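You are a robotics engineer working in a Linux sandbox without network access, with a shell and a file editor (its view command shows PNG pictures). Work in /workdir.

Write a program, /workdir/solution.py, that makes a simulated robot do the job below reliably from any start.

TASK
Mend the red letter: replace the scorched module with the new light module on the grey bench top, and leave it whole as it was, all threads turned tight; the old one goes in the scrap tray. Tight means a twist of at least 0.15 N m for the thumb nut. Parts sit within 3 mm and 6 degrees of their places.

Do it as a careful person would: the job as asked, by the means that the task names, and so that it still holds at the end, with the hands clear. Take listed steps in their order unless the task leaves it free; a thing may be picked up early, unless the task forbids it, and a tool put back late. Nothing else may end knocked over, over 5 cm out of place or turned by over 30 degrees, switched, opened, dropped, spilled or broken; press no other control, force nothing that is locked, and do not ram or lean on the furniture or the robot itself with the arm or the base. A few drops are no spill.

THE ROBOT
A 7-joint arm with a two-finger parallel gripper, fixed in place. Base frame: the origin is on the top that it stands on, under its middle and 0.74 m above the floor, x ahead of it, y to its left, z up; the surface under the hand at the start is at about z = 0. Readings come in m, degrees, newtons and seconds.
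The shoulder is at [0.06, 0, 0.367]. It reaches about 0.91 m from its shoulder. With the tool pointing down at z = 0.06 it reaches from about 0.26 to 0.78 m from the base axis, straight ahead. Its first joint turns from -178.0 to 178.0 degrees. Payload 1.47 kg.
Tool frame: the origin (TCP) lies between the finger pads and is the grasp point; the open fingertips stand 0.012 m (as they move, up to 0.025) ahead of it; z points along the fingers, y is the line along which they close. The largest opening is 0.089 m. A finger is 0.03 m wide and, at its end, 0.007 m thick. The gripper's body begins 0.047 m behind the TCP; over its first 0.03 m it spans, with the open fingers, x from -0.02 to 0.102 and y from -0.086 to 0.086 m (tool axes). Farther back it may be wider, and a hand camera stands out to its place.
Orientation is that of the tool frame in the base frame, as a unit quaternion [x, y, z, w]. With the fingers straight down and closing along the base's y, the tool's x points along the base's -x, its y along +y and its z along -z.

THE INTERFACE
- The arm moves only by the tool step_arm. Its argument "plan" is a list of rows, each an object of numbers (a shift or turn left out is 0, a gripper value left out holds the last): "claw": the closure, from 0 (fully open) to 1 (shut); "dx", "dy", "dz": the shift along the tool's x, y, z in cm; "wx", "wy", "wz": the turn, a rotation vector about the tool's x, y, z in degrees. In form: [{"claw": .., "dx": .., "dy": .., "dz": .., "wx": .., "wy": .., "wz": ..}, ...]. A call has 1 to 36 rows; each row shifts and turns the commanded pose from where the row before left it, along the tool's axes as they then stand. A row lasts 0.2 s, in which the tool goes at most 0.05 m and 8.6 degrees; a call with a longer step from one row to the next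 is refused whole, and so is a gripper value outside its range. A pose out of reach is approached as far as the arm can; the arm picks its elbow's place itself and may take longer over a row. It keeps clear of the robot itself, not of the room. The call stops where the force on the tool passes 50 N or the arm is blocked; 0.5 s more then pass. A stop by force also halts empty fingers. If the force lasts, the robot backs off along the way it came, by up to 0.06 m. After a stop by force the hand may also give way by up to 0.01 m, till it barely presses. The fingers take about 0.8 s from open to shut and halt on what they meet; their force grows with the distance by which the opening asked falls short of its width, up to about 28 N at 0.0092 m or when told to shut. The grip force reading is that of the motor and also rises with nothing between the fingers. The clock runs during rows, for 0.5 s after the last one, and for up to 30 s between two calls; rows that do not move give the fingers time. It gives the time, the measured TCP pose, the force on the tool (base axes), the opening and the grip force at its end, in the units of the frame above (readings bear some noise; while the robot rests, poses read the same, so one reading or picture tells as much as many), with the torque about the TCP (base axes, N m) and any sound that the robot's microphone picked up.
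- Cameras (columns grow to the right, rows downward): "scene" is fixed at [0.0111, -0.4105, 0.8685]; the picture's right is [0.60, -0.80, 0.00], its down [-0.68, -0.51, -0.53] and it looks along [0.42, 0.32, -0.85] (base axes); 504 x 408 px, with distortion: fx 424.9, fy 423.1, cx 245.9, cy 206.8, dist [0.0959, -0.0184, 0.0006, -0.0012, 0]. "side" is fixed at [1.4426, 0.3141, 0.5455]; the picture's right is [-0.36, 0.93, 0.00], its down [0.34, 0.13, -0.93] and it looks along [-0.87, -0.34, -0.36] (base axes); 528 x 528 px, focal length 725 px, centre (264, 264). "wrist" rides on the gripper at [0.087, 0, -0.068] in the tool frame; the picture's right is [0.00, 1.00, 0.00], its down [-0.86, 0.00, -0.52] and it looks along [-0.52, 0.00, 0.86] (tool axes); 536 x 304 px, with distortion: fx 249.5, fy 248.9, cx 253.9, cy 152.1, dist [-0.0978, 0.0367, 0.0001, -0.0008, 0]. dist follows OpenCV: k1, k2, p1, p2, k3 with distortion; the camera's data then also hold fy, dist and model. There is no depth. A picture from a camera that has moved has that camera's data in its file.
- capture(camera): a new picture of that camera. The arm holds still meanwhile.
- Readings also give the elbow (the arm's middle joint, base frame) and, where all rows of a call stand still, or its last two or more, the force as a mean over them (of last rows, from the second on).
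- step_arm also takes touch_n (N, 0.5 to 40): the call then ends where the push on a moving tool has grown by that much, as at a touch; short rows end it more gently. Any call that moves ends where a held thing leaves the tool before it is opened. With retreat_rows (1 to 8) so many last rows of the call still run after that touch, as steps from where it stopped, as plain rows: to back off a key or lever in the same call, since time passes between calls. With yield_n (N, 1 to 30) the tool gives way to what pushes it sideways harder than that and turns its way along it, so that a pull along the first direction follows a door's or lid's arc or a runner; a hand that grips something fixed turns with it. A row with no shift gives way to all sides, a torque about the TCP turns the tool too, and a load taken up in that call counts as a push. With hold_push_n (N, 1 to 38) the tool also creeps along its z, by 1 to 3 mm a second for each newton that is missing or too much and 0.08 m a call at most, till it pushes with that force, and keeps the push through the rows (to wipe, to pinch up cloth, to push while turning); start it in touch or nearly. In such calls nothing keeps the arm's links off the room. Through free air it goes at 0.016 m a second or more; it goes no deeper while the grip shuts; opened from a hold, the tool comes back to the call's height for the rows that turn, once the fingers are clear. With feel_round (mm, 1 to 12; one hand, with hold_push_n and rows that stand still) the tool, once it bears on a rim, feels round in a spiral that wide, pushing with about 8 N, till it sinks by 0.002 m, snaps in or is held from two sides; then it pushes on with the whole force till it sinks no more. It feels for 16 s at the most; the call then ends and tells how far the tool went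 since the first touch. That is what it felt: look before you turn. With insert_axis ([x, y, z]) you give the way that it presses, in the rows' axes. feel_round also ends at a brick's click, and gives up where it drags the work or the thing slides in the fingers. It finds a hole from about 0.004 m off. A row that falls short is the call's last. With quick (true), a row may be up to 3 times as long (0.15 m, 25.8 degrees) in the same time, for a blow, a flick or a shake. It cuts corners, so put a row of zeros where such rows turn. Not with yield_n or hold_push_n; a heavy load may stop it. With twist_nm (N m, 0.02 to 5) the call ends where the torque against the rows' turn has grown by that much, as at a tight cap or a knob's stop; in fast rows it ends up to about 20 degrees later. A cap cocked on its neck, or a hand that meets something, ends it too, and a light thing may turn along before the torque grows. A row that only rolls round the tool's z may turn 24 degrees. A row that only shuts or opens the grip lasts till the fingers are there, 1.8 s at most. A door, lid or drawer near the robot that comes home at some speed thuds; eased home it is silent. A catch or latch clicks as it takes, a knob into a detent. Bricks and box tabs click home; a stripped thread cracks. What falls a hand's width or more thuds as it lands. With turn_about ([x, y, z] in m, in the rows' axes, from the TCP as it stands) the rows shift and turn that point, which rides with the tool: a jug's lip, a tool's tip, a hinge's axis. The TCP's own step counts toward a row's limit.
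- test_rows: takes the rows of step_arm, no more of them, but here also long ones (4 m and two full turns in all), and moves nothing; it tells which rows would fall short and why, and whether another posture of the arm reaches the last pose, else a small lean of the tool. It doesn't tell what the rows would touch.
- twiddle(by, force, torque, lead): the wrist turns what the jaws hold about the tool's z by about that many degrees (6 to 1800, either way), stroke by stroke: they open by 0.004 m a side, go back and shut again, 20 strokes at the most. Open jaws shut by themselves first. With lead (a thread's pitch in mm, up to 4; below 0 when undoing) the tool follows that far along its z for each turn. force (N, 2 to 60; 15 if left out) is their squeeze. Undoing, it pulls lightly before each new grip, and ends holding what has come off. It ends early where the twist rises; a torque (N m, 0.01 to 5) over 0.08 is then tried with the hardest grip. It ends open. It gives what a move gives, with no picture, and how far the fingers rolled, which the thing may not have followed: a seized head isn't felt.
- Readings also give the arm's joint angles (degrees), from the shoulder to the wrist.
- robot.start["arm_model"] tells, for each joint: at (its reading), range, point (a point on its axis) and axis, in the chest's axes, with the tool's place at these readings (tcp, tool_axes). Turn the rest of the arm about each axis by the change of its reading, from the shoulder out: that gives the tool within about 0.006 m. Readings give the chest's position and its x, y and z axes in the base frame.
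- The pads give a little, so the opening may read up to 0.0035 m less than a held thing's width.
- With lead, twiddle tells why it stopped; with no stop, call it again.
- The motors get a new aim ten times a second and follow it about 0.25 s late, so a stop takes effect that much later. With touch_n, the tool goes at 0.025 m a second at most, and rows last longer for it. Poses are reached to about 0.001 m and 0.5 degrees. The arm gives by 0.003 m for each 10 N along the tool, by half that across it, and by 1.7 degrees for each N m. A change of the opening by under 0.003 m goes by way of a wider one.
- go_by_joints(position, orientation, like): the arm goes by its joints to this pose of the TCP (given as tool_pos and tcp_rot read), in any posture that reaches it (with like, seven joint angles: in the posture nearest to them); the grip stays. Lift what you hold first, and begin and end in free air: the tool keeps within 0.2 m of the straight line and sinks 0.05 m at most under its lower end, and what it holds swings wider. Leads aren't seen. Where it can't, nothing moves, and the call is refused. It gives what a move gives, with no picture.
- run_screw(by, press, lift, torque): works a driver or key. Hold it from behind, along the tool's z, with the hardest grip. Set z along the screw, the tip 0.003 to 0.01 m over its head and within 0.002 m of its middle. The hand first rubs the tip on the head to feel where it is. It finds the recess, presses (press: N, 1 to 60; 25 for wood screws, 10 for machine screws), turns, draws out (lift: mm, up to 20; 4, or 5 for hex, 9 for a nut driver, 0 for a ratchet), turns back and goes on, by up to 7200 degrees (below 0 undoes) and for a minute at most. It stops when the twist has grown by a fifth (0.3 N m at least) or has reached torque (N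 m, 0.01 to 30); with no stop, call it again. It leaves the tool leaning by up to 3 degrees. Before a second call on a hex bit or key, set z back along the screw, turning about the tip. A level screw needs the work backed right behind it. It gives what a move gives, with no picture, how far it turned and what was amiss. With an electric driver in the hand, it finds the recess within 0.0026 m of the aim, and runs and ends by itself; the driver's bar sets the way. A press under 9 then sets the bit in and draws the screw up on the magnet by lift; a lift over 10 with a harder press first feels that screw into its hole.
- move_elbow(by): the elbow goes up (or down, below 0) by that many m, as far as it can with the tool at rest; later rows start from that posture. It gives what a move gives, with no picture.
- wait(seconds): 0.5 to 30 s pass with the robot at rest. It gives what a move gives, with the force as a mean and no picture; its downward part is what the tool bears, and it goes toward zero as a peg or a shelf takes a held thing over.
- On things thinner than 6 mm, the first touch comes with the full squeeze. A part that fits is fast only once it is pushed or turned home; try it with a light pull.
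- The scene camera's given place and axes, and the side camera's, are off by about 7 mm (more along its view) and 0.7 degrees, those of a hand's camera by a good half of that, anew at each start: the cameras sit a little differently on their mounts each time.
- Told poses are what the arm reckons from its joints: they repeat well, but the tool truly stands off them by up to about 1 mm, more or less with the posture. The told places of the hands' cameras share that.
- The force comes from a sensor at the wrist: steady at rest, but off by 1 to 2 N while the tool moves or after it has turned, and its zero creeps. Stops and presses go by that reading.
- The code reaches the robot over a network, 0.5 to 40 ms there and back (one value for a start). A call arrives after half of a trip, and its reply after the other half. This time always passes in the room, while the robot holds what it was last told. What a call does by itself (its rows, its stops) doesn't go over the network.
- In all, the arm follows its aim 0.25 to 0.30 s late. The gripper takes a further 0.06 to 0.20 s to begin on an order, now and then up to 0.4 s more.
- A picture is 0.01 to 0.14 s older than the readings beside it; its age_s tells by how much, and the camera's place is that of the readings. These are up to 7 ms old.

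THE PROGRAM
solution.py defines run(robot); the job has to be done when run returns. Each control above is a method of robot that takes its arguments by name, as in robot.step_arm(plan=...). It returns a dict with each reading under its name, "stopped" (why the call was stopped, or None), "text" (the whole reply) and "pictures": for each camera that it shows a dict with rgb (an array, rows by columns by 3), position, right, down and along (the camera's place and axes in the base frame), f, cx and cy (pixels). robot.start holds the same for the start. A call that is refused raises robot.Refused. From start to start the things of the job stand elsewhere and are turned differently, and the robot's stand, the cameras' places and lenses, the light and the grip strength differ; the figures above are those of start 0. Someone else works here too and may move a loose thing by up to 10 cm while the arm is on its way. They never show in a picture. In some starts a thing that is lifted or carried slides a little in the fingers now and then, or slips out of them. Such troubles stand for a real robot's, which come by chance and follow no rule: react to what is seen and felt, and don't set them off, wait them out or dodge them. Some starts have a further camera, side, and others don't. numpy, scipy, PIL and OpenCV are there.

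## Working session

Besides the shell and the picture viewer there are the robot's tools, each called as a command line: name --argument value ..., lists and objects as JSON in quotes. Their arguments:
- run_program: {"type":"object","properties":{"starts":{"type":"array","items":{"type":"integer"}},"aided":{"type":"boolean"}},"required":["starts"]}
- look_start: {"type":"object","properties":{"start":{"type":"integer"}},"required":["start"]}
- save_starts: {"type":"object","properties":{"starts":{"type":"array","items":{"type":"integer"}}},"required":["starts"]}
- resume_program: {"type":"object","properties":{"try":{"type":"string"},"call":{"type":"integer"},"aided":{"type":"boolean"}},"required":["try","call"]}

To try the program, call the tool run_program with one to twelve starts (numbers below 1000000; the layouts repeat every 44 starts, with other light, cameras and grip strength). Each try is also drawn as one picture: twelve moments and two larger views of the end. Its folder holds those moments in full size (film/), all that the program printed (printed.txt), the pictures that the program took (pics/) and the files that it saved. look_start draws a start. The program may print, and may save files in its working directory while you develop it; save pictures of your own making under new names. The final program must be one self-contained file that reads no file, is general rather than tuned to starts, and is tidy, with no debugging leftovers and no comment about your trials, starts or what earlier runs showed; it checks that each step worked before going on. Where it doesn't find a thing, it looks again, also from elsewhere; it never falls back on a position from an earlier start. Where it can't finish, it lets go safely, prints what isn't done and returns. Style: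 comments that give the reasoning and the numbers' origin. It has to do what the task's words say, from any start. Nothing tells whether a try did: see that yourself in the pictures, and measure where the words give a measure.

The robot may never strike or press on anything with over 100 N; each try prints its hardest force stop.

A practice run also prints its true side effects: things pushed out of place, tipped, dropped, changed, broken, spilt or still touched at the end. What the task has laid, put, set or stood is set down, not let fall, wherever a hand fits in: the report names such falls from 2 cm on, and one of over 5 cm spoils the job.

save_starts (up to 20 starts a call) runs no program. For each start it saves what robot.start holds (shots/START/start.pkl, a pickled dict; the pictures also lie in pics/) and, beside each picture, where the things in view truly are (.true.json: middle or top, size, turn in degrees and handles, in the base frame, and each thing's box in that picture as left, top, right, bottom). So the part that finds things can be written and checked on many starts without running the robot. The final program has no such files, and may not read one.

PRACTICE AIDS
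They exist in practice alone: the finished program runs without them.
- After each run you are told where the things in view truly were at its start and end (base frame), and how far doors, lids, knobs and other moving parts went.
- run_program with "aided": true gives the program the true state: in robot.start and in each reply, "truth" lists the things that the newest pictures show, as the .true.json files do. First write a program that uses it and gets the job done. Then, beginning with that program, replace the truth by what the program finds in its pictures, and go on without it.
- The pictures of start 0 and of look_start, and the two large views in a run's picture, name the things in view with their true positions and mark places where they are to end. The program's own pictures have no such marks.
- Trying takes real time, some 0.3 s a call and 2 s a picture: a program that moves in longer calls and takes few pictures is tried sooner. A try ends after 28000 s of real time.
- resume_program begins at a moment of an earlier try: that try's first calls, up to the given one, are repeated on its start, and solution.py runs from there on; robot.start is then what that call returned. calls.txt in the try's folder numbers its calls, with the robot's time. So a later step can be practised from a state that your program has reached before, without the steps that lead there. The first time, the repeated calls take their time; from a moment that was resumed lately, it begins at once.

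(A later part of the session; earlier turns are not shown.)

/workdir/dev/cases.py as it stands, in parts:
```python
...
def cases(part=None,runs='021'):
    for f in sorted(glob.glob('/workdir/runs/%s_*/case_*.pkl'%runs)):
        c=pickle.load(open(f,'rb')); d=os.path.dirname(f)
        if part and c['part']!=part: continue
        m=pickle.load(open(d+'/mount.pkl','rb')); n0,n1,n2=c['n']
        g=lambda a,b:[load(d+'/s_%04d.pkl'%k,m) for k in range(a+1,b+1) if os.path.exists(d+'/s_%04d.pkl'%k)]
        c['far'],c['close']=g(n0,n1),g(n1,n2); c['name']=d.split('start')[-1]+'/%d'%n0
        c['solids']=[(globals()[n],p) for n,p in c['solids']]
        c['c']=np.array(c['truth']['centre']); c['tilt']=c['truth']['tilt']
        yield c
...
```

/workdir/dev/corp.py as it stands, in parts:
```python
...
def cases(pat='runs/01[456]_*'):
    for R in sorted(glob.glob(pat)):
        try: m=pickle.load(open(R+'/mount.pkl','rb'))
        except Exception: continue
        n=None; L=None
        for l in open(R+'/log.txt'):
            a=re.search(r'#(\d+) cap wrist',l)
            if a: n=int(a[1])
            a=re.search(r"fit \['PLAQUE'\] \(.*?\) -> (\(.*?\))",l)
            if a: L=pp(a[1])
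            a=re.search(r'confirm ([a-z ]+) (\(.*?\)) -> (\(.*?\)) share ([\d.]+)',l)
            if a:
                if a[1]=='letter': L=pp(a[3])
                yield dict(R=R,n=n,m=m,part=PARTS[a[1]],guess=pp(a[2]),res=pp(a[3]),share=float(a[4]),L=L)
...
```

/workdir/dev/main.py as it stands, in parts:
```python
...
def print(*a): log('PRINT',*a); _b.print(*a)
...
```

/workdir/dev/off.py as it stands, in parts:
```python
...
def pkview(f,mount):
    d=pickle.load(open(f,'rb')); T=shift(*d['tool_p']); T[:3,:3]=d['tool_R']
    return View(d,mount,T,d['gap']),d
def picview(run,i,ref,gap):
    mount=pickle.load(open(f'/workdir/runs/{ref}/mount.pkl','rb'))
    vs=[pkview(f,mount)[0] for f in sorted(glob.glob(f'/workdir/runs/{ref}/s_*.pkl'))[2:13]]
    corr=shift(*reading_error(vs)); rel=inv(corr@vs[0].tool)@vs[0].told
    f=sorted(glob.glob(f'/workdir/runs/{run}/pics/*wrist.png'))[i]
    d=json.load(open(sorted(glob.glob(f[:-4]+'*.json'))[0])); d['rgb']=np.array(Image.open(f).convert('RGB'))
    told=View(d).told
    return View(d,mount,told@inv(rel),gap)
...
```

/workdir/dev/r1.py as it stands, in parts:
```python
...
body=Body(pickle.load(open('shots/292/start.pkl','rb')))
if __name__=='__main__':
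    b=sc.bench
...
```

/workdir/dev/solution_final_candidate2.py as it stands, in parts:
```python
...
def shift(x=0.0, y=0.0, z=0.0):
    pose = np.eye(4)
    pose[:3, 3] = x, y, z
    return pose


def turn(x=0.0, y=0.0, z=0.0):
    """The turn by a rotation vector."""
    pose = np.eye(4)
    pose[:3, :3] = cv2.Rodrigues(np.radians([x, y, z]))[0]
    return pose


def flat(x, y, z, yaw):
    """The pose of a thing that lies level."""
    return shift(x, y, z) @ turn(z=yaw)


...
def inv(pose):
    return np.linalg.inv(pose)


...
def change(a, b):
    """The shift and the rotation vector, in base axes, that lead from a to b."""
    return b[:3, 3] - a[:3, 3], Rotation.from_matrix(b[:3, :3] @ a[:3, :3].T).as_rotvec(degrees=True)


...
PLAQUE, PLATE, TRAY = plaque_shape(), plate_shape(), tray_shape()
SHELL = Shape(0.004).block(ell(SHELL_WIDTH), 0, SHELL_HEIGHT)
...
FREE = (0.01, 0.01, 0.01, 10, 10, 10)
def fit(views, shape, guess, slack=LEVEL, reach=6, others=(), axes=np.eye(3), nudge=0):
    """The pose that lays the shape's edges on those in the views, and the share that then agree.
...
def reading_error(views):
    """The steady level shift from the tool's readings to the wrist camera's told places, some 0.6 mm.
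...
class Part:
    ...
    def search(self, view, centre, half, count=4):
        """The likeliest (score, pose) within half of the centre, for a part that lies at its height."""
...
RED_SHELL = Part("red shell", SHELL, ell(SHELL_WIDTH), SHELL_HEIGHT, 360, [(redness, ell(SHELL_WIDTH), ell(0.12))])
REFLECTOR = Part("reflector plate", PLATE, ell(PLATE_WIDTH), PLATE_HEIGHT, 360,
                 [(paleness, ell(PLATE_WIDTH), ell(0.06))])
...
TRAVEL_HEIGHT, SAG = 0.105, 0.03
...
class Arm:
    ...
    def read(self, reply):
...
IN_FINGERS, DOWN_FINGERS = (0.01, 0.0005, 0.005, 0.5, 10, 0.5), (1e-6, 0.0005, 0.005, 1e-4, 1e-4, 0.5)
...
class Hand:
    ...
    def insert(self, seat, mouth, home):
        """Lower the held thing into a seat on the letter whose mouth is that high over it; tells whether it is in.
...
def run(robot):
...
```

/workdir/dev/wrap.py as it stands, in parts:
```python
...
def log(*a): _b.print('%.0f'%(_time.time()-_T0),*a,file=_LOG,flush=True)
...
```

```bash
cd /workdir && grep "held reflector" runs/0[234]*/log.txt | awk '{for(i=1;i<=NF;i++) if($i=="share" && $(i+1)<0.95) print}' | cut -c1-220; echo; grep "held red shell\|held reflector" runs/0[234]*/log.txt | python -c "
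import sys,re
for l in sys.stdin:
    m=re.search(r'moved \[(.*?)\] \[(.*?)\]',l)
    a=[float(x) for x in m.group(1).split()]; b=[float(x) for x in m.group(2).split()]
    if max(map(abs,a))>2.5 or max(map(abs,b))>1.5: print(l.strip()[:200])
"; cat dev/inject.py
```

```text
runs/022_start72/log.txt:811    held reflector plate moved [-0.2  0.7 -1.3] [ 0.2  0.1 -0. ] share 0.90 (340.8 139.1 81.2 y73.2 t0.2) true (341.0 139.0 80.0 y73.0 t0.0)
runs/022_start72/log.txt:1654    held reflector plate moved [ 0.9 -1.  -1.1] [ 0.2 -0.5 -0.1] share 0.92 (252.1 -112.0 90.1 y-179.7 t0.6) true (252.0 -113.0 88.0 y-180.0 t0.0)
runs/025_start113/log.txt:939    held reflector plate moved [ 0.7 -0.6 -0.6] [ 0.2  0.  -0. ] share 0.92 (202.1 -261.3 89.1 y-179.9 t0.4) true (202.0 -262.0 88.0 y-180.0 t0.0)
runs/025_start143/log.txt:834    held reflector plate moved [-0.3  0.4 -0.7] [0.4 0.1 0. ] share 0.94 (308.5 -166.8 89.4 y-179.8 t0.6) true (308.0 -167.0 88.0 y-180.0 t0.0)
runs/025_start72/log.txt:1156    held reflector plate moved [ 0.4 -1.3  7.1] [-0.2  0.2  0.2] share 0.93 (250.6 -114.3 81.8 y179.9 t0.6) true (251.0 -115.0 79.0 y-180.0 t0.0)
runs/026_start233/log.txt:680    held reflector plate moved [-0.3  0.9 -1.5] [0.3 0.1 0.1] share 0.85 (309.5 -219.5 89.5 y179.3 t0.3) true
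runs/026_start248/log.txt:1738    held reflector plate moved [ 0.8 -0.6 -0.1] [ 0.1 -0.2  0.1] share 0.89 (250.7 -113.7 89.1 y-179.7 t0.2) true
runs/026_start252/log.txt:739    held reflector plate moved [-0.2  1.   0.4] [-0.1  0.1 -0.1] share 0.94 (449.7 52.9 80.6 y105.0 t0.2) true
runs/028_start266/log.txt:928    held reflector plate moved [ 1.2  0.2 -1.7] [-0.1 -0.   0.2] share 0.92 (255.7 -162.4 91.1 y179.4 t0.1) true
runs/028_start295/log.txt:720    held reflector plate moved [ 0.2  0.1 -1. ] [ 0.2  0.1 -0.1] share 0.92 (329.7 107.8 81.9 y104.8 t0.5) true
runs/028_start304/log.txt:878    held reflector plate moved [ 0.1 -0.9 -1.5] [ 0.3 -0.1 -0. ] share 0.92 (252.3 -262.9 89.4 y-178.6 t0.2) true
runs/028_start307/log.txt:910    held reflector plate moved [-0.8  0.1 -0.4] [ 0.  -0.1  0.1] share 0.92 (205.4 -265.6 89.0 y179.6 t0.2) true
runs/028_start336/log.txt:793    held reflector plate moved [ 0.1  0.4 -1.2] [ 0.3 -0.1  0. ] share 0.94 (420.4 135.5 79.9 y75.2 t0.2) true
runs/028_start336/log.txt:942    held reflector plate moved [-0.3 -0.6 -0.2] [0.  0.1 0.1] share 0.91 (254.0 -114.9 88.3 y179.8 t0.3) true
runs/030_start292/log.txt:1158    held reflector plate moved [ 1.6  0.5 -0.8] [0.3 0.1 0. ] share 0.89 (254.3 -108.8 90.0 y179.9 t0.1) true
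runs/030_start359/log.txt:756    held reflector plate moved [ 0.3  0.8 -1.5] [0.4 0.  0. ] share 0.93 (314.2 358.7 90.3 y-90.1 t0.5) true
runs/030_start362/log.txt:731    held reflector plate moved [ 0.5  0.9 -0.8] [ 0.2  0.3 -0. ] share 0.90 (207.6 -312.7 89.8 y-179.8 t0.8) true
runs/030_start363/log.txt:657    held reflector plate moved [ 0.3  0.3 -0.1] [-0.1 -0.1  0. ] share 0.94 (519.6 107.2 80.4 y105.2 t0.3) true
runs/030_start366/log.txt:759    held reflector plate moved [-0.5  0.1 -1.2] [ 0.2  0.2 -0.1] share 0.90 (307.2 -318.2 89.9 y-179.8 t0.6) true
runs/030_start367/log.txt:750    held reflector plate moved [-0.1  1.2 -0.3] [ 0.2  0.2 -0.1] share 0.94 (473.2 29.8 88.5 y-135.4 t0.5) true
runs/030_start368/log.txt:726    held reflector plate moved [ 0.7 -1.2  6.2] [-0.3  0.5  0.1] share 0.94 (301.0 -262.7 82.4 y179.6 t0.9) true
runs/031_start369/log.txt:1267    held reflector plate moved [ 0.2  0.1 -0.1] [-0.  0.  0.] share 0.93 (205.5 -264.5 89.2 y179.9 t0.0) true
runs/031_start375/log.txt:1007    held reflector plate moved [ 0.1  0.  -0.3] [0. 0. 0.] share 0.94 (155.2 -262.8 91.0 y179.8 t0.2) true
runs/031_start378/log.txt:690    held reflector plate moved [ 1.  -0.4 -1.3] [ 0.2  0.5 -0.3] share 0.91 (-117.6 -362.0 80.1 y75.3 t0.7) true
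runs/031_start378/log.txt:826    held reflector plate moved [ 0.1  0.2 -0.9] [ 0.1 -0.1  0.2] share 0.92 (257.0 -316.5 89.5 y179.4 t0.2) true
runs/032_start357/log.txt:1362    held reflector plate moved [ 0.2 -0.2 -1.3] [ 0.3 -0.  -0. ] share 0.91 (205.4 -263.7 89.9 y180.0 t0.1) true (206.0 -263.0 89.0 y180.0 t0.0)
runs/032_start359/log.txt:1112    held reflector plate moved [-0.3 -0.2 -0.8] [ 0.1 -0.   0. ] share 0.94 (314.3 354.8 90.0 y-90.1 t0.1) true (314.0 354.0 89.0 y-90.0 t0.0)
runs/032_start363/log.txt:1136    held reflector plate moved [ 0.3 -0.1 -0.4] [ 0.1  0.1 -0. ] share 0.91 (305.7 -164.6 89.3 y-179.9 t0.3) true (306.0 -164.0 88.0 y-180.0 t0.0)
runs/032_start364/log.txt:1116    held reflector plate moved [ 0.1 -0.4 -0.9] [ 0.  -0.3  0.2] share 0.94 (255.1 -265.0 89.5 y-179.9 t0.5) true (255.0 -266.0 88.0 y-180.0 t0.0)
runs/032_start367/log.txt:1035    held reflector plate moved [ 1.  -0.1 -0.7] [ 0.4 -0.1  0.1] share 0.94 (471.2 30.2 89.3 y-135.2 t0.5) true (472.0 30.0 88.0 y-135.0 t0.0)
runs/033_start400/log.txt:1115    held reflector plate moved [ 0.5  0.2 -0.5] [-0.1 -0.1  0.1] share 0.94 (253.9 -213.2 89.2 y179.8 t0.1) true
runs/034_start424/log.txt:837    held reflector plate moved [ 0.1 -0.2 -0.8] [0.1 0.  0. ] share 0.88 (421.0 139.1 80.6 y74.8 t0.2) true
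runs/034_start427/log.txt:1334    held reflector plate moved [ 0.3 -0.3 -0.9] [ 0.1 -0.   0.2] share 0.94 (252.6 -164.1 90.6 y179.7 t0.4) true
runs/034_start439/log.txt:1043    held reflector plate moved [ 0.5  0.  -0.1] [ 0.1 -0.  -0. ] share 0.93 (205.0 -262.7 89.1 y179.3 t0.4) true
runs/034_start440/log.txt:1135    held reflector plate moved [ 0.5 -0.5 -1. ] [ 0.4 -0.1  0.2] share 0.94 (304.5 -166.1 90.2 y-179.8 t0.4) true
runs/034_start441/log.txt:878    held reflector plate moved [ 0.1  0.1 -0.8] [-0.  -0.1  0.1] share 0.93 (356.6 -117.3 88.2 y-179.8 t0.2) true
runs/035_start484/log.txt:903    held reflector plate moved [ 0.6  0.2 -1.2] [ 0.3  0.1 -0. ] share 0.90 (306.7 -164.3 89.6 y-179.9 t0.4) true
runs/035_start486/log.txt:797    held reflector plate moved [ 0.  -0.7 -0.7] [-0.   0.  -0.1] share 0.93 (469.9 80.9 80.1 y14.4 t0.1) true
runs/035_start506/log.txt:902    held reflector plate moved [ 0.1 -0.2 -0.6] [0.2 0.  0.1] share 0.94 (256.5 -166.3 91.0 y179.9 t0.4) true
runs/035_start522/log.txt:974    held reflector plate moved [ 0.4 -0.  -0.7] [0.1 0.1 0.2] share 0.94 (254.9 -214.7 90.5 y179.8 t0.2) true
runs/035_start533/log.txt:971    held reflector plate moved [ 0.2 -0.4 -0.3] [ 0.1  0.1 -0.1] share 0.94 (203.7 -264.6 88.3 y179.9 t0.2) true
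runs/037_start1001/log.txt:716    held reflector plate moved [-0.1 -0.2 -0.4] [ 0.2  0.1 -0. ] share 0.94 (304.9 -215.7 89.3 y-180.0 t0.1) true (305.0 -216.0 89.0 y-180.0 t0.0)
runs/037_start5026/log.txt:584    held reflector plate moved [ 0.8 -0.6 -0.5] [ 0.2  0.2 -0.1] share 0.94 (204.3 -313.0 88.6 y-179.7 t0.4) true (205.0 -314.0 87.0 y-180.0 t0.0)
runs/040_start23039/log.txt:697    held reflector plate moved [ 0.1 -0.4 -0.1] [-0.1  0.2  0. ] share 0.87 (303.3 -214.3 88.1 y179.6 t0.2) true
runs/042_start25004/log.txt:540    held reflector plate moved [ 0.3  0.1 -0.7] [0.1 0.  0. ] share 0.89 (254.9 -264.1 89.4 y-179.9 t0.2) true
runs/042_start26011/log.txt:594    held reflector plate moved [ 0.1 -0.  -0.4] [ 0.1 -0.1  0. ] share 0.92 (314.2 355.5 88.5 y-90.2 t0.1) true
runs/042_start34040/log.txt:834    held reflector plate moved [ 0.9 -0.2 -1. ] [0.2 0.1 0.2] share 0.94 (254.7 -111.2 91.7 y-180.0 t0.6) true

runs/022_start124/log.txt:1008    held red shell moved [-0.2 -0.2  5.2] [0.1 0.1 0.3] share 1.00 (478.0 289.6 33.8 y-134.5 t0.2) true (477.0 289.0 33.0 y-135.0 t0.0)
runs/022_start41/log.txt:601    held reflector plate moved [ 0.1 -0.2  2.9] [-0.3  0.  -0. ] share 0.99 (-52.1 -305.2 76.3 y15.1 t0.2) true (-53.0 -306.0 76.0 y15.0 t0.0)
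runs/025_start157/log.txt:862    held reflector plate moved [2.  0.5 6. ] [-0.3 -0.3  0.2] share 0.99 (206.6 -260.0 83.4 y179.7 t0.5) true (207.0 -262.0 82.0 y180.0 t0.0)
runs/025_start41/log.txt:705    held reflector plate moved [0.5 0.1 4.2] [-0.3 -0.1 -0. ] share 1.00 (256.1 -313.4 24.7 y-179.9 t0.2) true (256.0 -314.0 24.0 y-180.0 t0.0)
runs/025_start72/log.txt:790    held reflector plate moved [-0.   0.6  5.9] [-0.2 -0.2  0.4] share 0.99 (358.5 170.9 75.1 y44.9 t0.2) true (359.0 171.0 74.0 y45.0 t0.0)
runs/025_start72/log.txt:1156    held reflector plate moved [ 0.4 -1.3  7.1] [-0.2  0.2  0.2] share 0.93 (250.6 -114.3 81.8 y179.9 t0.6) true (251.0 -115.0 79.0 y-180.0 t0.0)
runs/026_start224/log.txt:729    held reflector plate moved [1.4 0.9 5.2] [-0.5 -0.4  0.1] share 1.00 (405.9 69.9 74.9 y15.1 t0.9) true
runs/026_start247/log.txt:519    held reflector plate moved [-0.7 -0.6  4.5] [-0.3 -0.2  0. ] share 0.99 (683.8 50.9 74.7 y-104.8 t0.5) true
runs/026_start247/log.txt:660    held red shell moved [0.1 0.9 5. ] [-0.3  0.5  0.2] share 1.00 (307.9 -216.0 84.4 y179.6 t0.4) true
runs/026_start248/log.txt:716    held red shell moved [-0.1 -0.6  6.7] [ 0.  -0.3  0.1] share 1.00 (371.8 124.8 33.1 y-149.7 t0.4) true
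runs/028_start265/log.txt:579    held reflector plate moved [1.5 0.9 2.6] [-0.2 -0.2 -0. ] share 1.00 (525.2 149.4 77.4 y14.9 t0.5) true
runs/028_start283/log.txt:555    held red shell moved [ 4.3 -0.5 13.4] [-0.8  6.7  1.1] share 0.83 (384.9 -107.5 26.9 y179.0 t6.9) true
runs/028_start283/log.txt:858    held red shell moved [ 0.3  0.  24.9] [-0.5  0.6  0.1] share 1.00 (205.3 -313.2 63.2 y-180.0 t0.7) true
runs/028_start299/log.txt:909    held red shell moved [ 0.7 -0.   8.4] [-0.5  0.2  0.7] share 0.82 (203.9 -264.3 82.5 y179.4 t0.4) true
runs/028_start303/log.txt:567    held reflector plate moved [-1.3  0.1  3.7] [-0.1 -0.2 -0.1] share 1.00 (515.5 44.5 76.3 y15.6 t0.6) true
runs/030_start363/log.txt:589    held red shell moved [-0.8 -0.2  8.5] [-0.4 -2.3  0.4] share 0.85 (385.9 73.7 31.5 y-150.3 t2.2) true
runs/030_start363/log.txt:921    held red shell moved [ 0.2 -0.1  4.2] [-0.3  0.6  0.1] share 0.89 (306.3 -165.6 83.4 y-179.9 t0.9) true
runs/030_start366/log.txt:821    held red shell moved [-1.5  0.5 -4. ] [-0.1 -4.5 -0.1] share 0.89 (307.1 -320.7 94.1 y-179.8 t4.8) true
runs/030_start366/log.txt:851    held red shell moved [ 4.3 -0.2  3.1] [-0.1  4.   0.1] share 1.00 (11.5 -419.6 37.6 y60.1 t4.1) true
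runs/030_start366/log.txt:892    held red shell moved [-6.6  0.2 -6.2] [-0.2 -7.4 -0.1] share 0.91 (306.9 -326.4 95.9 y-180.0 t7.3) true
runs/030_start366/log.txt:946    held red shell moved [ 5.9 -0.5  5.2] [-0.1  6.4  0.1] share 1.00 (13.6 -423.2 34.5 y60.1 t6.4) true
runs/030_start368/log.txt:726    held reflector plate moved [ 0.7 -1.2  6.2] [-0.3  0.5  0.1] share 0.94 (301.0 -262.7 82.4 y179.6 t0.9) true
runs/031_start370/log.txt:801    held reflector plate moved [ 0.3 -0.2  6.4] [-0.6  0.8  0.3] share 0.99 (-9.3 -345.6 74.8 y75.0 t0.9) true
runs/031_start375/log.txt:1082    held red shell moved [0.3 0.1 1.2] [-0.2  1.6 -0.2] share 0.92 (155.9 -263.4 9.9 y179.9 t1.5) true
runs/031_start377/log.txt:892    held reflector plate moved [0.3 0.2 5.8] [-0.4  0.3  0.1] share 1.00 (417.8 -78.8 74.6 y14.7 t0.4) true
runs/031_start388/log.txt:872    held reflector plate moved [ 0.  -0.   5.9] [-0.2 -0.2 -0. ] share 0.95 (473.0 29.6 83.4 y-135.5 t0.3) true
runs/032_start363/log.txt:911    held reflector plate moved [-0.5 -0.1  8.8] [-0.4 -0.1  0.1] share 0.99 (371.1 122.2 69.9 y44.7 t0.5) true (370.0 123.0 68.0 y45.0 t0.0)
runs/032_start382/log.txt:1200    held red shell moved [ 0.1 -0.2  5.7] [-0.3  0.2  0.2] share 0.98 (154.0 -316.4 83.7 y-179.3 t0.1) true (154.0 -317.0 83.0 y-179.0 t0.0)
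runs/032_start385/log.txt:1275    held red shell moved [ 0.  -0.1  3.3] [-0.1  0.2 -0.1] share 0.99 (306.4 -215.2 83.5 y180.0 t0.3) true (306.0 -215.0 83.0 y-180.0 t0.0)
runs/033_start413/log.txt:1219    held red shell moved [ 0.1 -0.4  2.8] [-0.1  0.2 -0. ] share 1.00 (206.4 -263.9 85.8 y-180.0 t0.5) true
runs/034_start418/log.txt:766    held red shell moved [-0.2 -0.1  7.7] [ 0.1 -0.6  0.1] share 0.95 (372.0 75.9 32.3 y-150.0 t0.7) true
runs/034_start418/log.txt:1046    held red shell moved [-1.1  0.1 -1.1] [ 0.1 -1.6  0.1] share 1.00 (434.0 55.3 41.1 y179.7 t1.6) true
runs/034_start418/log.txt:1087    held red shell moved [ 0.5 -0.9  5.1] [ 0.2 -0.5  0.3] share 0.99 (252.7 -164.3 82.4 y-179.7 t0.5) true
runs/034_start418/log.txt:1136    held red shell moved [-1.1  0.3  3.5] [ 0.1 -0.5 -0.1] share 1.00 (253.4 -163.1 11.3 y-179.8 t0.5) true
runs/034_start424/log.txt:1044    held reflector plate moved [ 2.9 -0.3  6.3] [-0.   0.4  0.4] share 0.98 (256.2 -111.5 82.8 y179.8 t0.3) true
runs/034_start434/log.txt:1184    held red shell moved [0.4 0.1 3.1] [-0.3  0.4 -0. ] share 1.00 (254.4 -213.1 85.9 y179.8 t0.5) true
runs/034_start441/log.txt:609    held red shell moved [-0.3 -0.3  3.1] [-0.  -0.1  0.1] share 1.00 (536.2 82.9 36.3 y179.8 t0.1) true
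runs/034_start447/log.txt:601    held reflector plate moved [ 0.2 -0.2  3.4] [-0.3 -0.3 -0. ] share 0.97 (40.3 382.1 76.4 y164.9 t0.4) true
runs/034_start468/log.txt:924    held reflector plate moved [ 0.4 -0.4  3. ] [-0.3 -0.7 -0. ] share 1.00 (409.8 170.8 76.5 y14.4 t0.7) true
runs/035_start512/log.txt:783    held red shell moved [ 0.5  0.2 19.1] [ 0.2 -0.2  0.1] share 1.00 (396.4 126.2 20.2 y179.7 t0.5) true
runs/035_start512/log.txt:1091    held reflector plate moved [0.6 0.4 6.2] [-0.5 -0.4 -0.1] share 0.98 (256.1 -113.5 83.0 y180.0 t1.0) true
runs/035_start527/log.txt:811    held red shell moved [ 0.7 -0.4 14.4] [ 0.1  0.1 -0. ] share 1.00 (385.3 -65.0 25.3 y179.9 t0.0) true
runs/035_start527/log.txt:850    held reflector plate moved [ 0.1 -0.5  5.8] [-0.1  0.3  0.1] share 0.99 (396.6 -18.7 74.5 y14.5 t0.3) true
runs/038_start1001/log.txt:443    held reflector plate moved [ 0.7  1.5 14.5] [-9.4  4.1 -0.1] share 1.00 (556.0 -240.9 65.1 y-15.8 t10.3) true (557.0 -240.0 47.0 y-16.0 t0.0)
runs/039_start1001/log.txt:16    held reflector plate moved [ 0.7  1.  14.5] [-9.3  4.1 -0.1] share 0.97 (305.7 -214.6 75.8 y179.6 t10.0) true (306.0 -215.0 58.0 y180.0 t0.0)
runs/040_start15019/log.txt:521    held reflector plate moved [-0.   0.3  7. ] [-0.2  0.  -0.2] share 0.99 (330.2 290.7 70.9 y91.4 t0.3) true
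runs/040_start16044/log.txt:687    held red shell moved [ 0.3 -0.1  5.3] [0.1 0.2 0. ] share 1.00 (456.2 105.1 34.4 y-120.0 t0.2) true
runs/040_start16044/log.txt:1018    held reflector plate moved [ 0.2 -0.2  2.8] [-0.2 -0.1  0.1] share 1.00 (255.3 -114.7 24.6 y-179.8 t0.1) true
runs/042_start26011/log.txt:467    held reflector plate moved [ 0.2  1.  13.1] [-8.8  1.8 -0.5] share 0.97 (42.1 381.8 67.6 y165.8 t9.0) true
runs/042_start26011/log.txt:626    held red shell moved [ 0.4  0.2 13.6] [-0.2  0.1 -0.1] share 1.00 (314.0 354.7 76.0 y-90.3 t0.4) true
runs/042_start28023/log.txt:442    held red shell moved [-0.2  0.3  5.1] [-0.1 -0.1  0.2] share 0.89 (385.0 76.3 33.8 y-149.2 t0.2) true
runs/042_start28023/log.txt:476    held reflector plate moved [ 0.5 -0.4  3.7] [-0.2 -0.2  0.4] share 0.99 (371.0 122.8 74.9 y45.8 t0.3) true
runs/042_start31042/log.txt:936    held reflector plate moved [-2.7 -0.3  2.2] [ 0.1  0.1 -0.1] share 0.99 (251.7 -167.9 86.8 y179.8 t0.2) true
runs/042_start32013/log.txt:746    held reflector plate moved [ 0.3 -0.2  8.2] [-0.3  0.3  0.2] share 0.96 (204.3 -264.2 79.4 y179.5 t0.8) true
runs/042_start34040/log.txt:639    held reflector plate moved [-0.3 -0.4  6.2] [-0.3  0.  -0. ] share 1.00 (408.3 174.6 72.4 y14.4 t0.5) true
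runs/042_start35026/log.txt:596    held reflector plate moved [0.1 0.3 6.5] [-0.5 -0.5  0.1] share 0.95 (464.7 84.4 72.1 y15.1 t0.7) true
runs/044_start44014/log.txt:546    held red shell moved [-3.6  0.3 13.5] [-0.  -4.9 -0.3] share 0.85 (305.5 -318.2 75.3 y-179.4 t4.9) true (305.0 -315.0 71.0 y-180.0 t0.0)
runs/044_start44014/log.txt:556    held red shell moved [ 3.2 -0.4  4. ] [0.  4.7 0. ] share 1.00 (504.7 -129.8 36.4 y-179.4 t4.6) true (504.0 -131.0 28.0 y-179.0 t0.0)
runs/044_start44014/log.txt:580    held red shell moved [0.5 0.3 2.7] [-0.3  0.5 -0.3] share 0.99 (305.6 -313.5 86.8 y-179.7 t0.5) true (305.0 -314.0 86.0 y-180.0 t0.0)

# ======= dev: injected slips
_ST=dict(stage=-1,job=None)
_tr=Job.transfer
def _tr2(s,*a):
    _ST['stage']+=1; _ST['job']=s; return _tr(s,*a)
Job.transfer=_tr2
class Spy2(Spy):
    def __init__(s,r):
        Spy.__init__(s,r); s.rng=np.random.default_rng(int(np.sum(r.start['pictures']['wrist']['rgb'].astype(int)))+SEED)
        s.todo=set(s.rng.choice(STAGES,NDROP,replace=False).tolist()); log('INJECT',s.todo)
    def step_arm(s,**kw):
        call=Spy.__getattr__(s,'step_arm'); job=_ST['job']; rows=kw['plan']
        if job and job.hand.thing is not None and _ST['stage'] in s.todo and len(kw)==1 and len(rows)>4 and not any('claw' in r for r in rows) and s.last['finger_force']>15 and s.rng.random()<len(rows)/22:
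            s.todo.discard(_ST['stage']); k=int(s.rng.integers(2,len(rows)-1))
            rows=[dict(r) for r in rows[:k+2]]; rows[k].update(opening(s.last['finger_gap']+0.005))
            call(plan=rows+[{'dz':0.0}]*2); o=dict(call(plan=[opening(0)]))
            print('DROP',_ST['stage'],job.hand.thing.part.name,np.round(o['tool_pos'],3)); o['stopped']='the held thing left the tool'; return o
        return call(**kw)
```

```bash
cd /workdir && nproc && cat > dev/held.py <<'E'
exec(open('/workdir/dev/off.py').read())
import re,os,time
from multiprocessing import Pool
PARTS={'red shell':RED_SHELL,'reflector plate':REFLECTOR}
def events(run):
    n=None; last={}; out=[]
    for l in open(run+'/log.txt'):
        m=re.search(r'#(\d+) cap wrist',l)
        if m: n=int(m.group(1))
        m=re.search(r'confirm (red shell|reflector plate) .* -> \((\S+) (\S+) (\S+) y(\S+) t(\S+)\)',l)
        if m: last[m.group(1)]=(n,[float(x) for x in m.groups()[1:]])
        if 'FOUND' in l:
            for k in PARTS:
                if k in l: last.pop(k,None)
        m=re.search(r'held (red shell|reflector plate) (moved .*)',l)
        if m and m.group(1) in last and last[m.group(1)][1][4]<0.1: out.append((run,m.group(1),last[m.group(1)],n,m.group(2)))
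    return out
def load(e):
    run,name,(n0,p),n,old=e
    mount=pickle.load(open(run+'/mount.pkl','rb'))
    vs=[pkview(f,mount) for f in sorted(glob.glob(run+'/s_*.pkl'))[2:13]]
    corr=shift(*reading_error([v for v,d in vs if d['cam']=='wrist']))
    v0=pkview(run+'/s_%04d.pkl'%n0,mount)[0]; v=pkview(run+'/s_%04d.pkl'%n,mount)[0]
    seat=inv(corr@v0.tool)@flat(p[0]/1e3,p[1]/1e3,p[2]/1e3,p[3])
    return v,corr@v.tool,seat,PARTS[name]
def work(e):
    try: v,tool,seat,part=load(e)
    except FileNotFoundError: return None
    def slid(x,z,tip,cant=0):
        guess=tool@shift(x,0,z+0.02)@turn(cant,tip)@shift(z=-0.02)@seat
        p,s=fit([v],part.shape,guess,FREE if cant else IN_FINGERS,8 if tip or cant else 4,axes=tool[:3,:3])
        c=change(seat,inv(tool)@p)
        return (x,z,tip,cant),s,np.r_[c[0]*1e3,c[1]]
    t=time.time()
    r=[slid(0,z,0) for z in np.arange(0,SAG,.003)]
    if max(x[1] for x in r)<0.985:
        r+=[slid(x,z,tip) for z in np.arange(0,SAG,.005) for x in (-.005,0,.005) for tip in (-12,-6,-2,2,6,12)]
        r+=[slid(0,z,tip,cant) for z in np.arange(0,SAG,.005) for tip in (-6,-2,0,2,6) for cant in (-12,-6,-3,3,6,12)]
    return e,r,(time.time()-t)/len(r)
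if __name__=='__main__':
    ev=[e for run in sorted(glob.glob('/workdir/runs/0*_start*')) if os.path.exists(run+'/log.txt') and os.path.exists(run+'/mount.pkl') and glob.glob(run+'/s_*.pkl') for e in events(run)]
    print(len(ev))
    with Pool(os.cpu_count()) as p: res=[r for r in p.map(work,ev,4) if r]
    pickle.dump(res,open('/tmp/held.pkl','wb')); print(len(res),np.mean([r[2] for r in res]))
E
OMP_NUM_THREADS=1 OPENBLAS_NUM_THREADS=1 timeout 570 python dev/held.py
```

```text
2
758
```

```bash
cd /workdir && sed -i 's/<0.985:/<(0.975 if part is RED_SHELL else 0.95):/' dev/held.py && cat > /tmp/t2.py <<'E'
import sys; sys.path.insert(0,'/workdir/dev')
from held import *
for e in events('/workdir/runs/044_start44014'):
    t=time.time(); r=work(e); print(len(r[1]),r[2],time.time()-t)
E
OMP_NUM_THREADS=1 python /tmp/t2.py
```

```text
10 0.012394285202026368 0.15314650535583496
10 0.012914299964904785 0.1578209400177002
10 0.013128185272216797 0.16098260879516602
10 0.012554216384887695 0.15193986892700195
10 0.012815737724304199 0.15973854064941406
10 0.013495850563049316 0.16532325744628906
```

```bash
cd /workdir && python - <<'E'
s=open('dev/held.py').read()
s=s.replace("    with Pool(os.cpu_count()) as p: res=[r for r in p.map(work,ev,4) if r]\n    pickle.dump(res,open('/tmp/held.pkl','wb'))","    cv2.setNumThreads(1); k=int(sys.argv[1]); res=[r for r in map(work,ev[k::2]) if r]\n    pickle.dump(res,open('/tmp/held%d.pkl'%k,'wb'))")
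open('dev/held.py','w').write(s)
E
export OMP_NUM_THREADS=1 OPENBLAS_NUM_THREADS=1; time (python dev/held.py 0 & python dev/held.py 1; wait)
```

```text
Still running in the background as job /tmp/bash_jobs.1000/1015ea41f6fc (pid 18804).
```

```bash
ps aux --sort=-%cpu | head -8 | cut -c1-160; ls /tmp/held*
```

```text
USER       PID %CPU %MEM    VSZ   RSS TTY      STAT START   TIME COMMAND
root      2073  0.6  0.0      0     0 ?        I    01:12   6:13 [kdamond.0]
root         1  0.5  0.3  67428 15060 ?        S<Ll 00:12   5:52 /process_api --firecracker-init --addr 0.0.0.0:2024 --max-ws-buffer-size 32768 --block-local-co
root        15  0.0  0.0      0     0 ?        I    00:12   0:09 [rcu_preempt]
root        43  0.0  0.0      0     0 ?        SN   00:12   0:07 [khugepaged]
ls: cannot access '/tmp/held*': No such file or directory
```

```bash
cd /workdir; kill -- -$(cat /tmp/bash_jobs.1000/1015ea41f6fc/pid); grep -n -B14 "held red shell moved \[-0.8 -0.2  8.5" runs/030_start363/log.txt | cut -c1-170; grep -n -B24 "held red shell moved \[-0.8 -0.2  8.5" runs/030_start363/log.txt | head -10 | cut -c1-170
```

```text
265-568 >> shut_on
266-573 #150 step n=1 t303 (353.7 -142.8 44.8 y90.2 t0.2) F [0.11, 0.1, 1.35] T [0.38, -0.13, 0.09] g56.0/27 q [-11, 20, -8, 155, 29, 6, -138] 
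267-575 #151 step n=1 t304 (354.0 -142.6 44.8 y90.2 t0.1) F [0.07, -0.01, 1.46] T [0.36, 0.1, -0.06] g56.0/28 q [-11, 20, -8, 155, 29, 6, -138] 
268-576 #152 cap wrist
269-576    fit ['SHELL'] (306.1 -165.8 10.0 y179.9 t0.0) -> (306.0 -166.3 10.0 y-180.0 t0.0) 0.99
270-580 #153 step n=10 t306 (353.9 -141.9 84.6 y90.2 t0.3) F [-0.05, 0.12, -1.43] T [-0.02, -0.06, 0.01] g56.0/28 q [-1, 10, -21, 158, 16, 13, -128] 
271-580 >> put_aside red shell(306.0 -165.6 49.7 y-180.0 t0.2)
272-580 >> set_down
273-580 >> bring
274-582 #154 step n=5 t308 (353.9 -142.1 135.1 y90.2 t0.3) F [-0.16, -0.05, -1.13] T [0.01, -0.03, 0.0] g56.0/27 q [2, -3, -28, 158, -3, 24, -114] 
275-582    plan_rows n9 cost 0.94 worst 0.00 opt 0 0.2s
276-586 #155 step n=13 t311 (415.5 119.1 74.7 y120.3 t0.2) F [0.57, 0.02, -1.31] T [0.06, 0.01, 0.03] g58.0/28 q [26, 17, -6, 148, 7, 15, -107] 
277-586 #156 test_rows {'n': 2} {}
278-587 #157 cap wrist
279:589    held red shell moved [-0.8 -0.2  8.5] [-0.4 -2.3  0.4] share 0.85 (385.9 73.7 31.5 y-150.3 t2.2) true
255-560 >> grasp red shell(306.0 -165.1 10.0 y180.0 t0.0)
256-561 #143 step n=1 t294 (306.0 -166.8 170.2 y101.1 t0.2) F [-0.07, -0.17, -0.19] T [0.03, -0.01, 0.0] g70.0/0 q [-7, -18, -30, 163, -17, 34, -123] 
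257-561    plan_rows n6 cost 0.05 worst 0.00 opt 0 0.1s
258-563 #144 step n=7 t296 (354.1 -140.9 84.2 y90.2 t0.0) F [0.01, 0.06, -0.51] T [-0.02, 0.0, 0.0] g70.0/0 q [1, 10, -22, 158, 17, 14, -128] 
259-563 #145 test_rows {'n': 2} {}
260-564 #146 cap wrist
261-564    confirm red shell (306.0 -165.1 10.0 y180.0 t0.0) -> (306.1 -165.8 10.0 y179.9 t0.0) share 1.00 
262-565 #147 step n=3 t297 (354.4 -143.8 78.3 y89.7 t0.2) F [-0.12, -0.02, -0.48] T [0.03, -0.03, 0.0] g70.0/0 q [-1, 12, -20, 157, 19, 12, -130] 
263-566 #148 step n=3 t299 (353.9 -142.7 78.1 y89.7 t0.0) F [-0.28, -0.11, -0.34] T [0.02, -0.03, -0.02] g70.0/0 q [-1, 12, -20, 157, 19, 12, -130] 
264-568 #149 step touch_n=4 n=9 t301 (354.1 -142.3 44.8 y90.2 t0.2) F [0.3, 0.0, 0.0] T [0.0, 0.04, 0.02] g70.0/0 q [-10, 20, -9, 155, 29, 6, -137] 
```

```bash
cd /workdir && python - <<'E'
s=open('dev/held.py').read()
a=s.index('def events'); b=s.index('def load')
s=s[:a]+'''def events(run):
    n=None; last={}; out=[]; shut=False
    for l in open(run+'/log.txt'):
        m=re.search(r'#(\\d+) cap wrist',l)
        if m: n=int(m.group(1))
        if '>> shut_on' in l: shut=True; last={}
        m=re.search(r"(confirm red shell|confirm reflector plate|fit ..SHELL..|fit ..PLATE..) .* -> \\((\\S+) (\\S+) (\\S+) y(\\S+) t(\\S+)\\)",l)
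        if m and shut: last['red shell' if 'shell' in m.group(1).lower() else 'reflector plate']=(n,[float(x) for x in m.groups()[1:]]); shut=False
        m=re.search(r'held (red shell|reflector plate) (moved .*)',l)
        if m and m.group(1) in last and last[m.group(1)][1][4]<0.1: out.append((run,m.group(1),last[m.group(1)],n,m.group(2)))
    return out
'''+s[b:]
s=s.replace("runs/0*_start*')) if","runs/0*_start*')) if run.split('/')[-1]>='026' and")
s=s.replace("if max(x[1] for x in r)<(","if 0.3<max(x[1] for x in r)<(")
open('dev/held.py','w').write(s)
E
export OMP_NUM_THREADS=1 OPENBLAS_NUM_THREADS=1; time (timeout 500 python dev/held.py 0 & timeout 500 python dev/held.py 1; wait)
```

```text
521
260 0.015152173673115752
521
261 0.014783075616078247
real	3m47.374s
user	6m35.092s
sys	0m9.844s
```

```bash
cd /workdir && cat > /tmp/t3.py <<'E'
import pickle,numpy as np,re
np.set_printoptions(precision=1,suppress=True,linewidth=200)
res=sorted(pickle.load(open('/tmp/held0.pkl','rb'))+pickle.load(open('/tmp/held1.pkl','rb')),key=lambda r:(r[0][1],r[0][0],r[0][3]))
f=lambda x:'%.2f[%s]'%(x[1],' '.join('%.0f'%v for v in x[2][:5]))
for e,r,_ in res:
    A=max(r[:10],key=lambda x:x[1])
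    if len(r)==10:
        if A[1]<0.9: print('LOW',e[0][14:],e[1][:5],e[3],f(A))
        continue
    B=max([x for x in r[10:] if not x[0][3]],key=lambda x:x[1]); C=max([x for x in r[10:] if x[0][3]],key=lambda x:x[1])
    print(e[0][14:].replace('_start','_'),e[1][:3],e[3],'A',f(A),'B',f(B),'C',f(C),'old',re.search(r'share (\S+)',e[4]).group(1))
E
python /tmp/t3.py
```

```text
026_258 red 383 A 0.97[0 0 0 -0 0] B 0.99[1 -0 -0 -0 -0] C 0.99[2 -8 -15 4 -0] old 0.94
028_283 red 166 A 0.77[4 -0 13 -1 6] B 0.83[4 -0 13 -1 7] C 0.98[4 3 17 -7 7] old 0.83
028_283 red 173 A 0.45[4 -0 14 -0 6] B 0.85[5 -0 14 -1 8] C 0.99[5 2 17 -5 9] old 0.85
028_299 red 347 A 0.82[1 -0 8 -1 0] B 0.82[1 -0 8 -1 0] C 0.99[1 3 12 -7 1] old 0.82
030_292 red 393 A 0.94[1 -0 -1 0 0] B 0.99[-0 -0 -1 0 -1] C 1.00[-0 -0 -1 0 -0] old 0.99
030_363 red 157 A 0.85[-1 -0 8 -0 -2] B 0.85[-1 -0 8 -0 -2] C 1.00[-2 4 13 -7 -2] old 0.85
030_363 red 164 A 0.85[-1 -0 8 -0 -2] B 0.85[-1 -0 8 -0 -2] C 1.00[-1 4 13 -7 -2] old 0.85
030_363 red 171 A 0.86[-1 -0 10 -0 -2] B 0.86[-1 -0 10 -0 -2] C 1.00[-1 1 12 -4 -2] old 0.87
030_364 red 282 A 0.96[-0 -0 -2 0 -1] B 1.00[-0 0 -0 -0 -0] C 1.00[-0 0 -0 -0 -0] old 0.96
030_366 red 293 A 0.72[-0 -0 -2 0 -1] B 0.82[-1 1 -0 0 -2] C 0.85[-1 0 -5 -0 -5] old 0.89
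030_366 red 299 A 0.70[0 0 -1 0 0] B 1.00[3 0 -1 -0 -0] C 0.92[0 1 -4 -0 -4] old 0.91
030_366 red 306 A 0.67[1 0 -1 0 -0] B 1.00[3 0 -1 -0 -0] C 0.75[1 -3 -10 12 -1] old 1.00
030_368 red 282 A 0.97[0 -1 -0 -0 0] B 0.95[1 -1 1 -0 1] C 0.95[1 -0 1 -1 1] old 0.97
031_375 red 339 A 0.89[0 -0 -1 -0 1] B 0.98[-0 -0 -1 0 -1] C 0.95[0 0 0 -1 1] old 0.89
031_375 red 345 A 0.92[1 0 1 -0 2] B 1.00[-1 0 -0 -0 0] C 1.00[-1 0 -0 -0 0] old 0.92
031_377 red 348 A 0.91[-0 -0 -1 -0 -1] B 0.90[1 0 0 -0 1] C 0.96[1 0 0 -1 1] old 0.90
032_364 red 313 A 0.97[-0 -1 -1 0 -1] B 1.00[-0 -1 -0 -0 -0] C 1.00[-0 -1 -0 0 -0] old 0.97
032_377 red 485 A 0.88[1 -0 -0 -0 1] B 0.90[-5 0 -6 -0 -6] C 0.94[0 0 0 -1 1] old 0.87
033_400 red 366 A 0.96[0 -0 -0 -0 -0] B 0.98[0 -0 -0 -0 -0] C 0.95[1 -0 0 -1 1] old 0.96
034_405 red 306 A 0.94[0 -0 -0 0 0] B 0.96[1 -0 0 -0 1] C 0.97[1 0 0 -0 1] old 0.94
034_418 red 211 A 0.95[-0 -0 8 0 -1] B 1.00[-0 -0 8 -0 -0] C 0.99[-0 -0 8 0 -1] old 0.95
034_418 red 368 A 0.87[1 -1 -0 -0 0] B 0.91[-0 -0 -2 0 -1] C 0.97[1 -2 -2 1 -1] old 0.87
034_447 red 151 A 0.97[-0 -1 -0 0 -0] B 0.97[-0 -1 -0 0 -0] C 0.97[-0 -1 -0 0 -0] old 0.97
040_17030 red 438 A 0.95[1 -0 0 -0 1] B 0.96[1 -0 0 -0 1] C 0.97[1 -0 0 -0 1] old 0.96
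042_28023 red 160 A 0.89[-0 0 5 -0 -0] B 0.92[-1 1 4 0 -2] C 0.93[-2 1 4 -0 -2] old 0.89
042_34040 red 398 A 0.90[0 -0 -1 -0 0] B 0.93[1 -0 -1 -0 0] C 0.94[1 -0 -1 -0 0] old 0.90
026_224 ref 315 A 0.92[0 -0 -0 0 0] B 0.98[1 -0 -1 0 -0] C 0.97[1 -0 -1 1 -0] old 0.95
026_239 ref 279 A 0.93[0 0 -0 0 -0] B 0.99[0 0 -1 0 0] C 0.99[0 0 -1 0 -0] old 0.98
026_248 ref 846 A 0.89[0 -0 -0 0 -0] B 0.89[0 -0 -0 0 -0] C 0.90[0 -0 -0 0 -0] old 0.89
028_266 ref 341 A 0.92[0 -0 -2 -0 -0] B 0.93[0 -0 -2 -0 -0] C 0.93[0 -0 -2 -0 -0] old 0.92
028_304 ref 315 A 0.89[0 0 -1 -0 -0] B 0.97[0 0 -1 0 0] C 0.99[0 0 -1 0 0] old 0.92
028_307 ref 334 A 0.92[0 -0 -0 -0 -0] B 0.92[0 -0 -0 0 -0] C 0.92[0 -0 -0 0 -0] old 0.92
028_336 ref 243 A 0.93[-0 -0 -1 0 -0] B 0.94[-0 -0 -1 0 -0] C 0.93[-0 -0 -1 0 -0] old 0.94
028_336 ref 345 A 0.92[0 -0 -0 0 0] B 0.93[0 -0 -0 0 0] C 0.93[0 -0 -0 0 0] old 0.91
030_292 ref 366 A 0.90[1 0 -1 0 0] B 0.96[1 0 -1 0 0] C 0.98[1 0 -1 0 0] old 0.89
030_362 ref 256 A 0.90[1 -1 -1 0 0] B 0.90[1 -1 -1 0 0] C 0.90[1 -1 -1 0 0] old 0.90
030_363 ref 194 A 0.93[0 -0 -0 -0 -0] B 0.94[0 -0 -0 -0 -0] C 0.96[1 -0 -0 0 -0] old 0.94
030_367 ref 246 A 0.94[0 0 -0 0 0] B 0.94[1 0 -1 0 0] C 0.97[1 0 -1 1 0] old 0.94
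031_369 ref 413 A 0.93[0 0 -0 -0 0] B 0.93[0 0 -0 0 0] C 0.94[1 0 -1 0 -0] old 0.93
031_375 ref 315 A 0.94[0 0 -0 0 0] B 0.94[0 0 -0 0 -0] C 0.94[0 0 -0 0 0] old 0.94
031_377 ref 321 A 0.95[1 -1 -1 0 -0] B 0.96[1 -1 -1 0 -0] C 0.96[1 -1 -1 0 -0] old 0.95
031_378 ref 178 A 0.91[1 -0 -1 0 1] B 0.91[1 -0 -1 0 1] C 0.92[1 -0 -1 1 0] old 0.91
031_378 ref 252 A 0.92[0 0 -1 0 -0] B 0.95[0 0 -1 0 -0] C 0.92[0 0 -1 0 -0] old 0.92
032_357 ref 390 A 0.91[0 -0 -1 0 -0] B 0.94[1 -0 -2 1 0] C 0.97[1 -0 -2 1 -0] old 0.91
032_363 ref 331 A 0.91[0 -0 -0 0 0] B 0.92[0 -0 -0 0 0] C 0.92[0 -0 -1 0 -0] old 0.91
032_364 ref 288 A 0.94[0 -0 -1 0 -0] B 0.94[0 -0 -1 0 -0] C 0.94[0 -0 -1 0 -0] old 0.94
032_367 ref 275 A 0.94[1 -0 -1 0 -0] B 0.94[1 -0 -1 0 -0] C 0.94[1 -0 -1 1 -0] old 0.94
033_400 ref 338 A 0.94[1 0 -0 -0 -0] B 0.94[1 0 -0 -0 -0] C 0.96[1 0 -2 1 -1] old 0.94
034_424 ref 244 A 0.89[0 -0 -1 0 0] B 0.98[1 -0 -1 0 -0] C 0.98[1 -0 -1 0 0] old 0.88
034_427 ref 492 A 0.94[0 -0 -1 0 -0] B 0.95[0 -0 -1 0 -0] C 0.95[0 -0 -1 0 -0] old 0.94
034_439 ref 335 A 0.94[0 0 -0 0 -0] B 0.98[1 0 -0 0 -0] C 0.96[1 0 -1 0 -0] old 0.93
034_440 ref 396 A 0.94[0 -0 -1 0 -0] B 0.94[0 -0 -1 0 -0] C 0.94[0 -1 -1 1 -0] old 0.94
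034_441 ref 301 A 0.93[0 0 -1 -0 -0] B 0.94[0 0 -1 0 -0] C 0.93[0 0 -1 -0 -0] old 0.93
035_484 ref 314 A 0.91[1 0 -1 0 0] B 0.93[1 0 -1 0 -0] C 0.93[1 0 -1 1 -0] old 0.90
035_486 ref 234 A 0.94[0 -1 -1 -0 0] B 0.94[0 -1 -1 -0 0] C 0.99[0 -1 -1 -0 0] old 0.93
035_506 ref 312 A 0.94[0 -0 -1 0 0] B 0.94[0 -0 -1 0 0] C 0.94[0 -0 -1 0 0] old 0.94
035_522 ref 335 A 0.94[0 0 -1 0 0] B 0.94[0 0 -1 0 -0] C 0.95[1 0 -1 0 0] old 0.94
035_527 ref 327 A 0.95[0 -0 -1 0 -0] B 0.98[1 -0 -1 0 -0] C 0.98[1 -0 -1 0 -0] old 0.95
035_533 ref 313 A 0.94[0 -0 -0 0 0] B 0.95[0 -0 -0 0 -0] C 0.95[0 -0 0 -0 0] old 0.94
037_1001 ref 347 A 0.94[-0 -0 -0 0 0] B 0.98[0 -0 -1 0 -0] C 0.98[0 -0 -1 1 -0] old 0.94
037_5026 ref 261 A 0.93[1 -1 -1 0 0] B 0.93[1 -1 -1 0 0] C 0.93[1 -1 -1 0 0] old 0.94
040_20001 ref 315 A 0.95[-0 -0 -0 0 -0] B 0.95[-0 -0 -0 0 -0] C 0.98[0 -0 -1 1 -0] old 0.95
040_23039 ref 269 A 0.88[0 -0 -0 -0 0] B 0.90[1 -0 -1 0 -0] C 0.94[0 -0 -1 0 0] old 0.87
042_25004 ref 256 A 0.90[0 0 -1 0 0] B 0.94[1 0 -1 0 -0] C 0.93[1 0 -2 1 -0] old 0.89
042_26011 ref 174 A 0.63[0 1 8 -0 -1] B 0.64[0 1 8 -0 -1] C 0.97[0 1 13 -9 2] old 0.97
042_26011 ref 268 A 0.92[0 -0 -0 0 -0] B 0.94[1 0 -1 0 -0] C 0.96[1 0 -1 1 -0] old 0.92
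042_31042 ref 414 A 0.75[-0 -0 0 1 1] B 1.00[-3 -0 2 0 0] C 0.99[-3 -0 2 0 0] old 0.99
042_32013 ref 320 A 0.95[0 -0 8 -0 0] B 0.95[0 -0 8 -0 0] C 0.98[1 -0 8 -0 0] old 0.96
042_34040 ref 373 A 0.94[1 -0 -1 0 0] B 0.96[1 -0 -1 0 -0] C 0.94[1 -0 -1 0 0] old 0.94
042_35026 ref 240 A 0.95[0 0 6 -1 -1] B 0.96[-0 0 6 -0 -1] C 0.99[0 0 6 -0 -1] old 0.95
```

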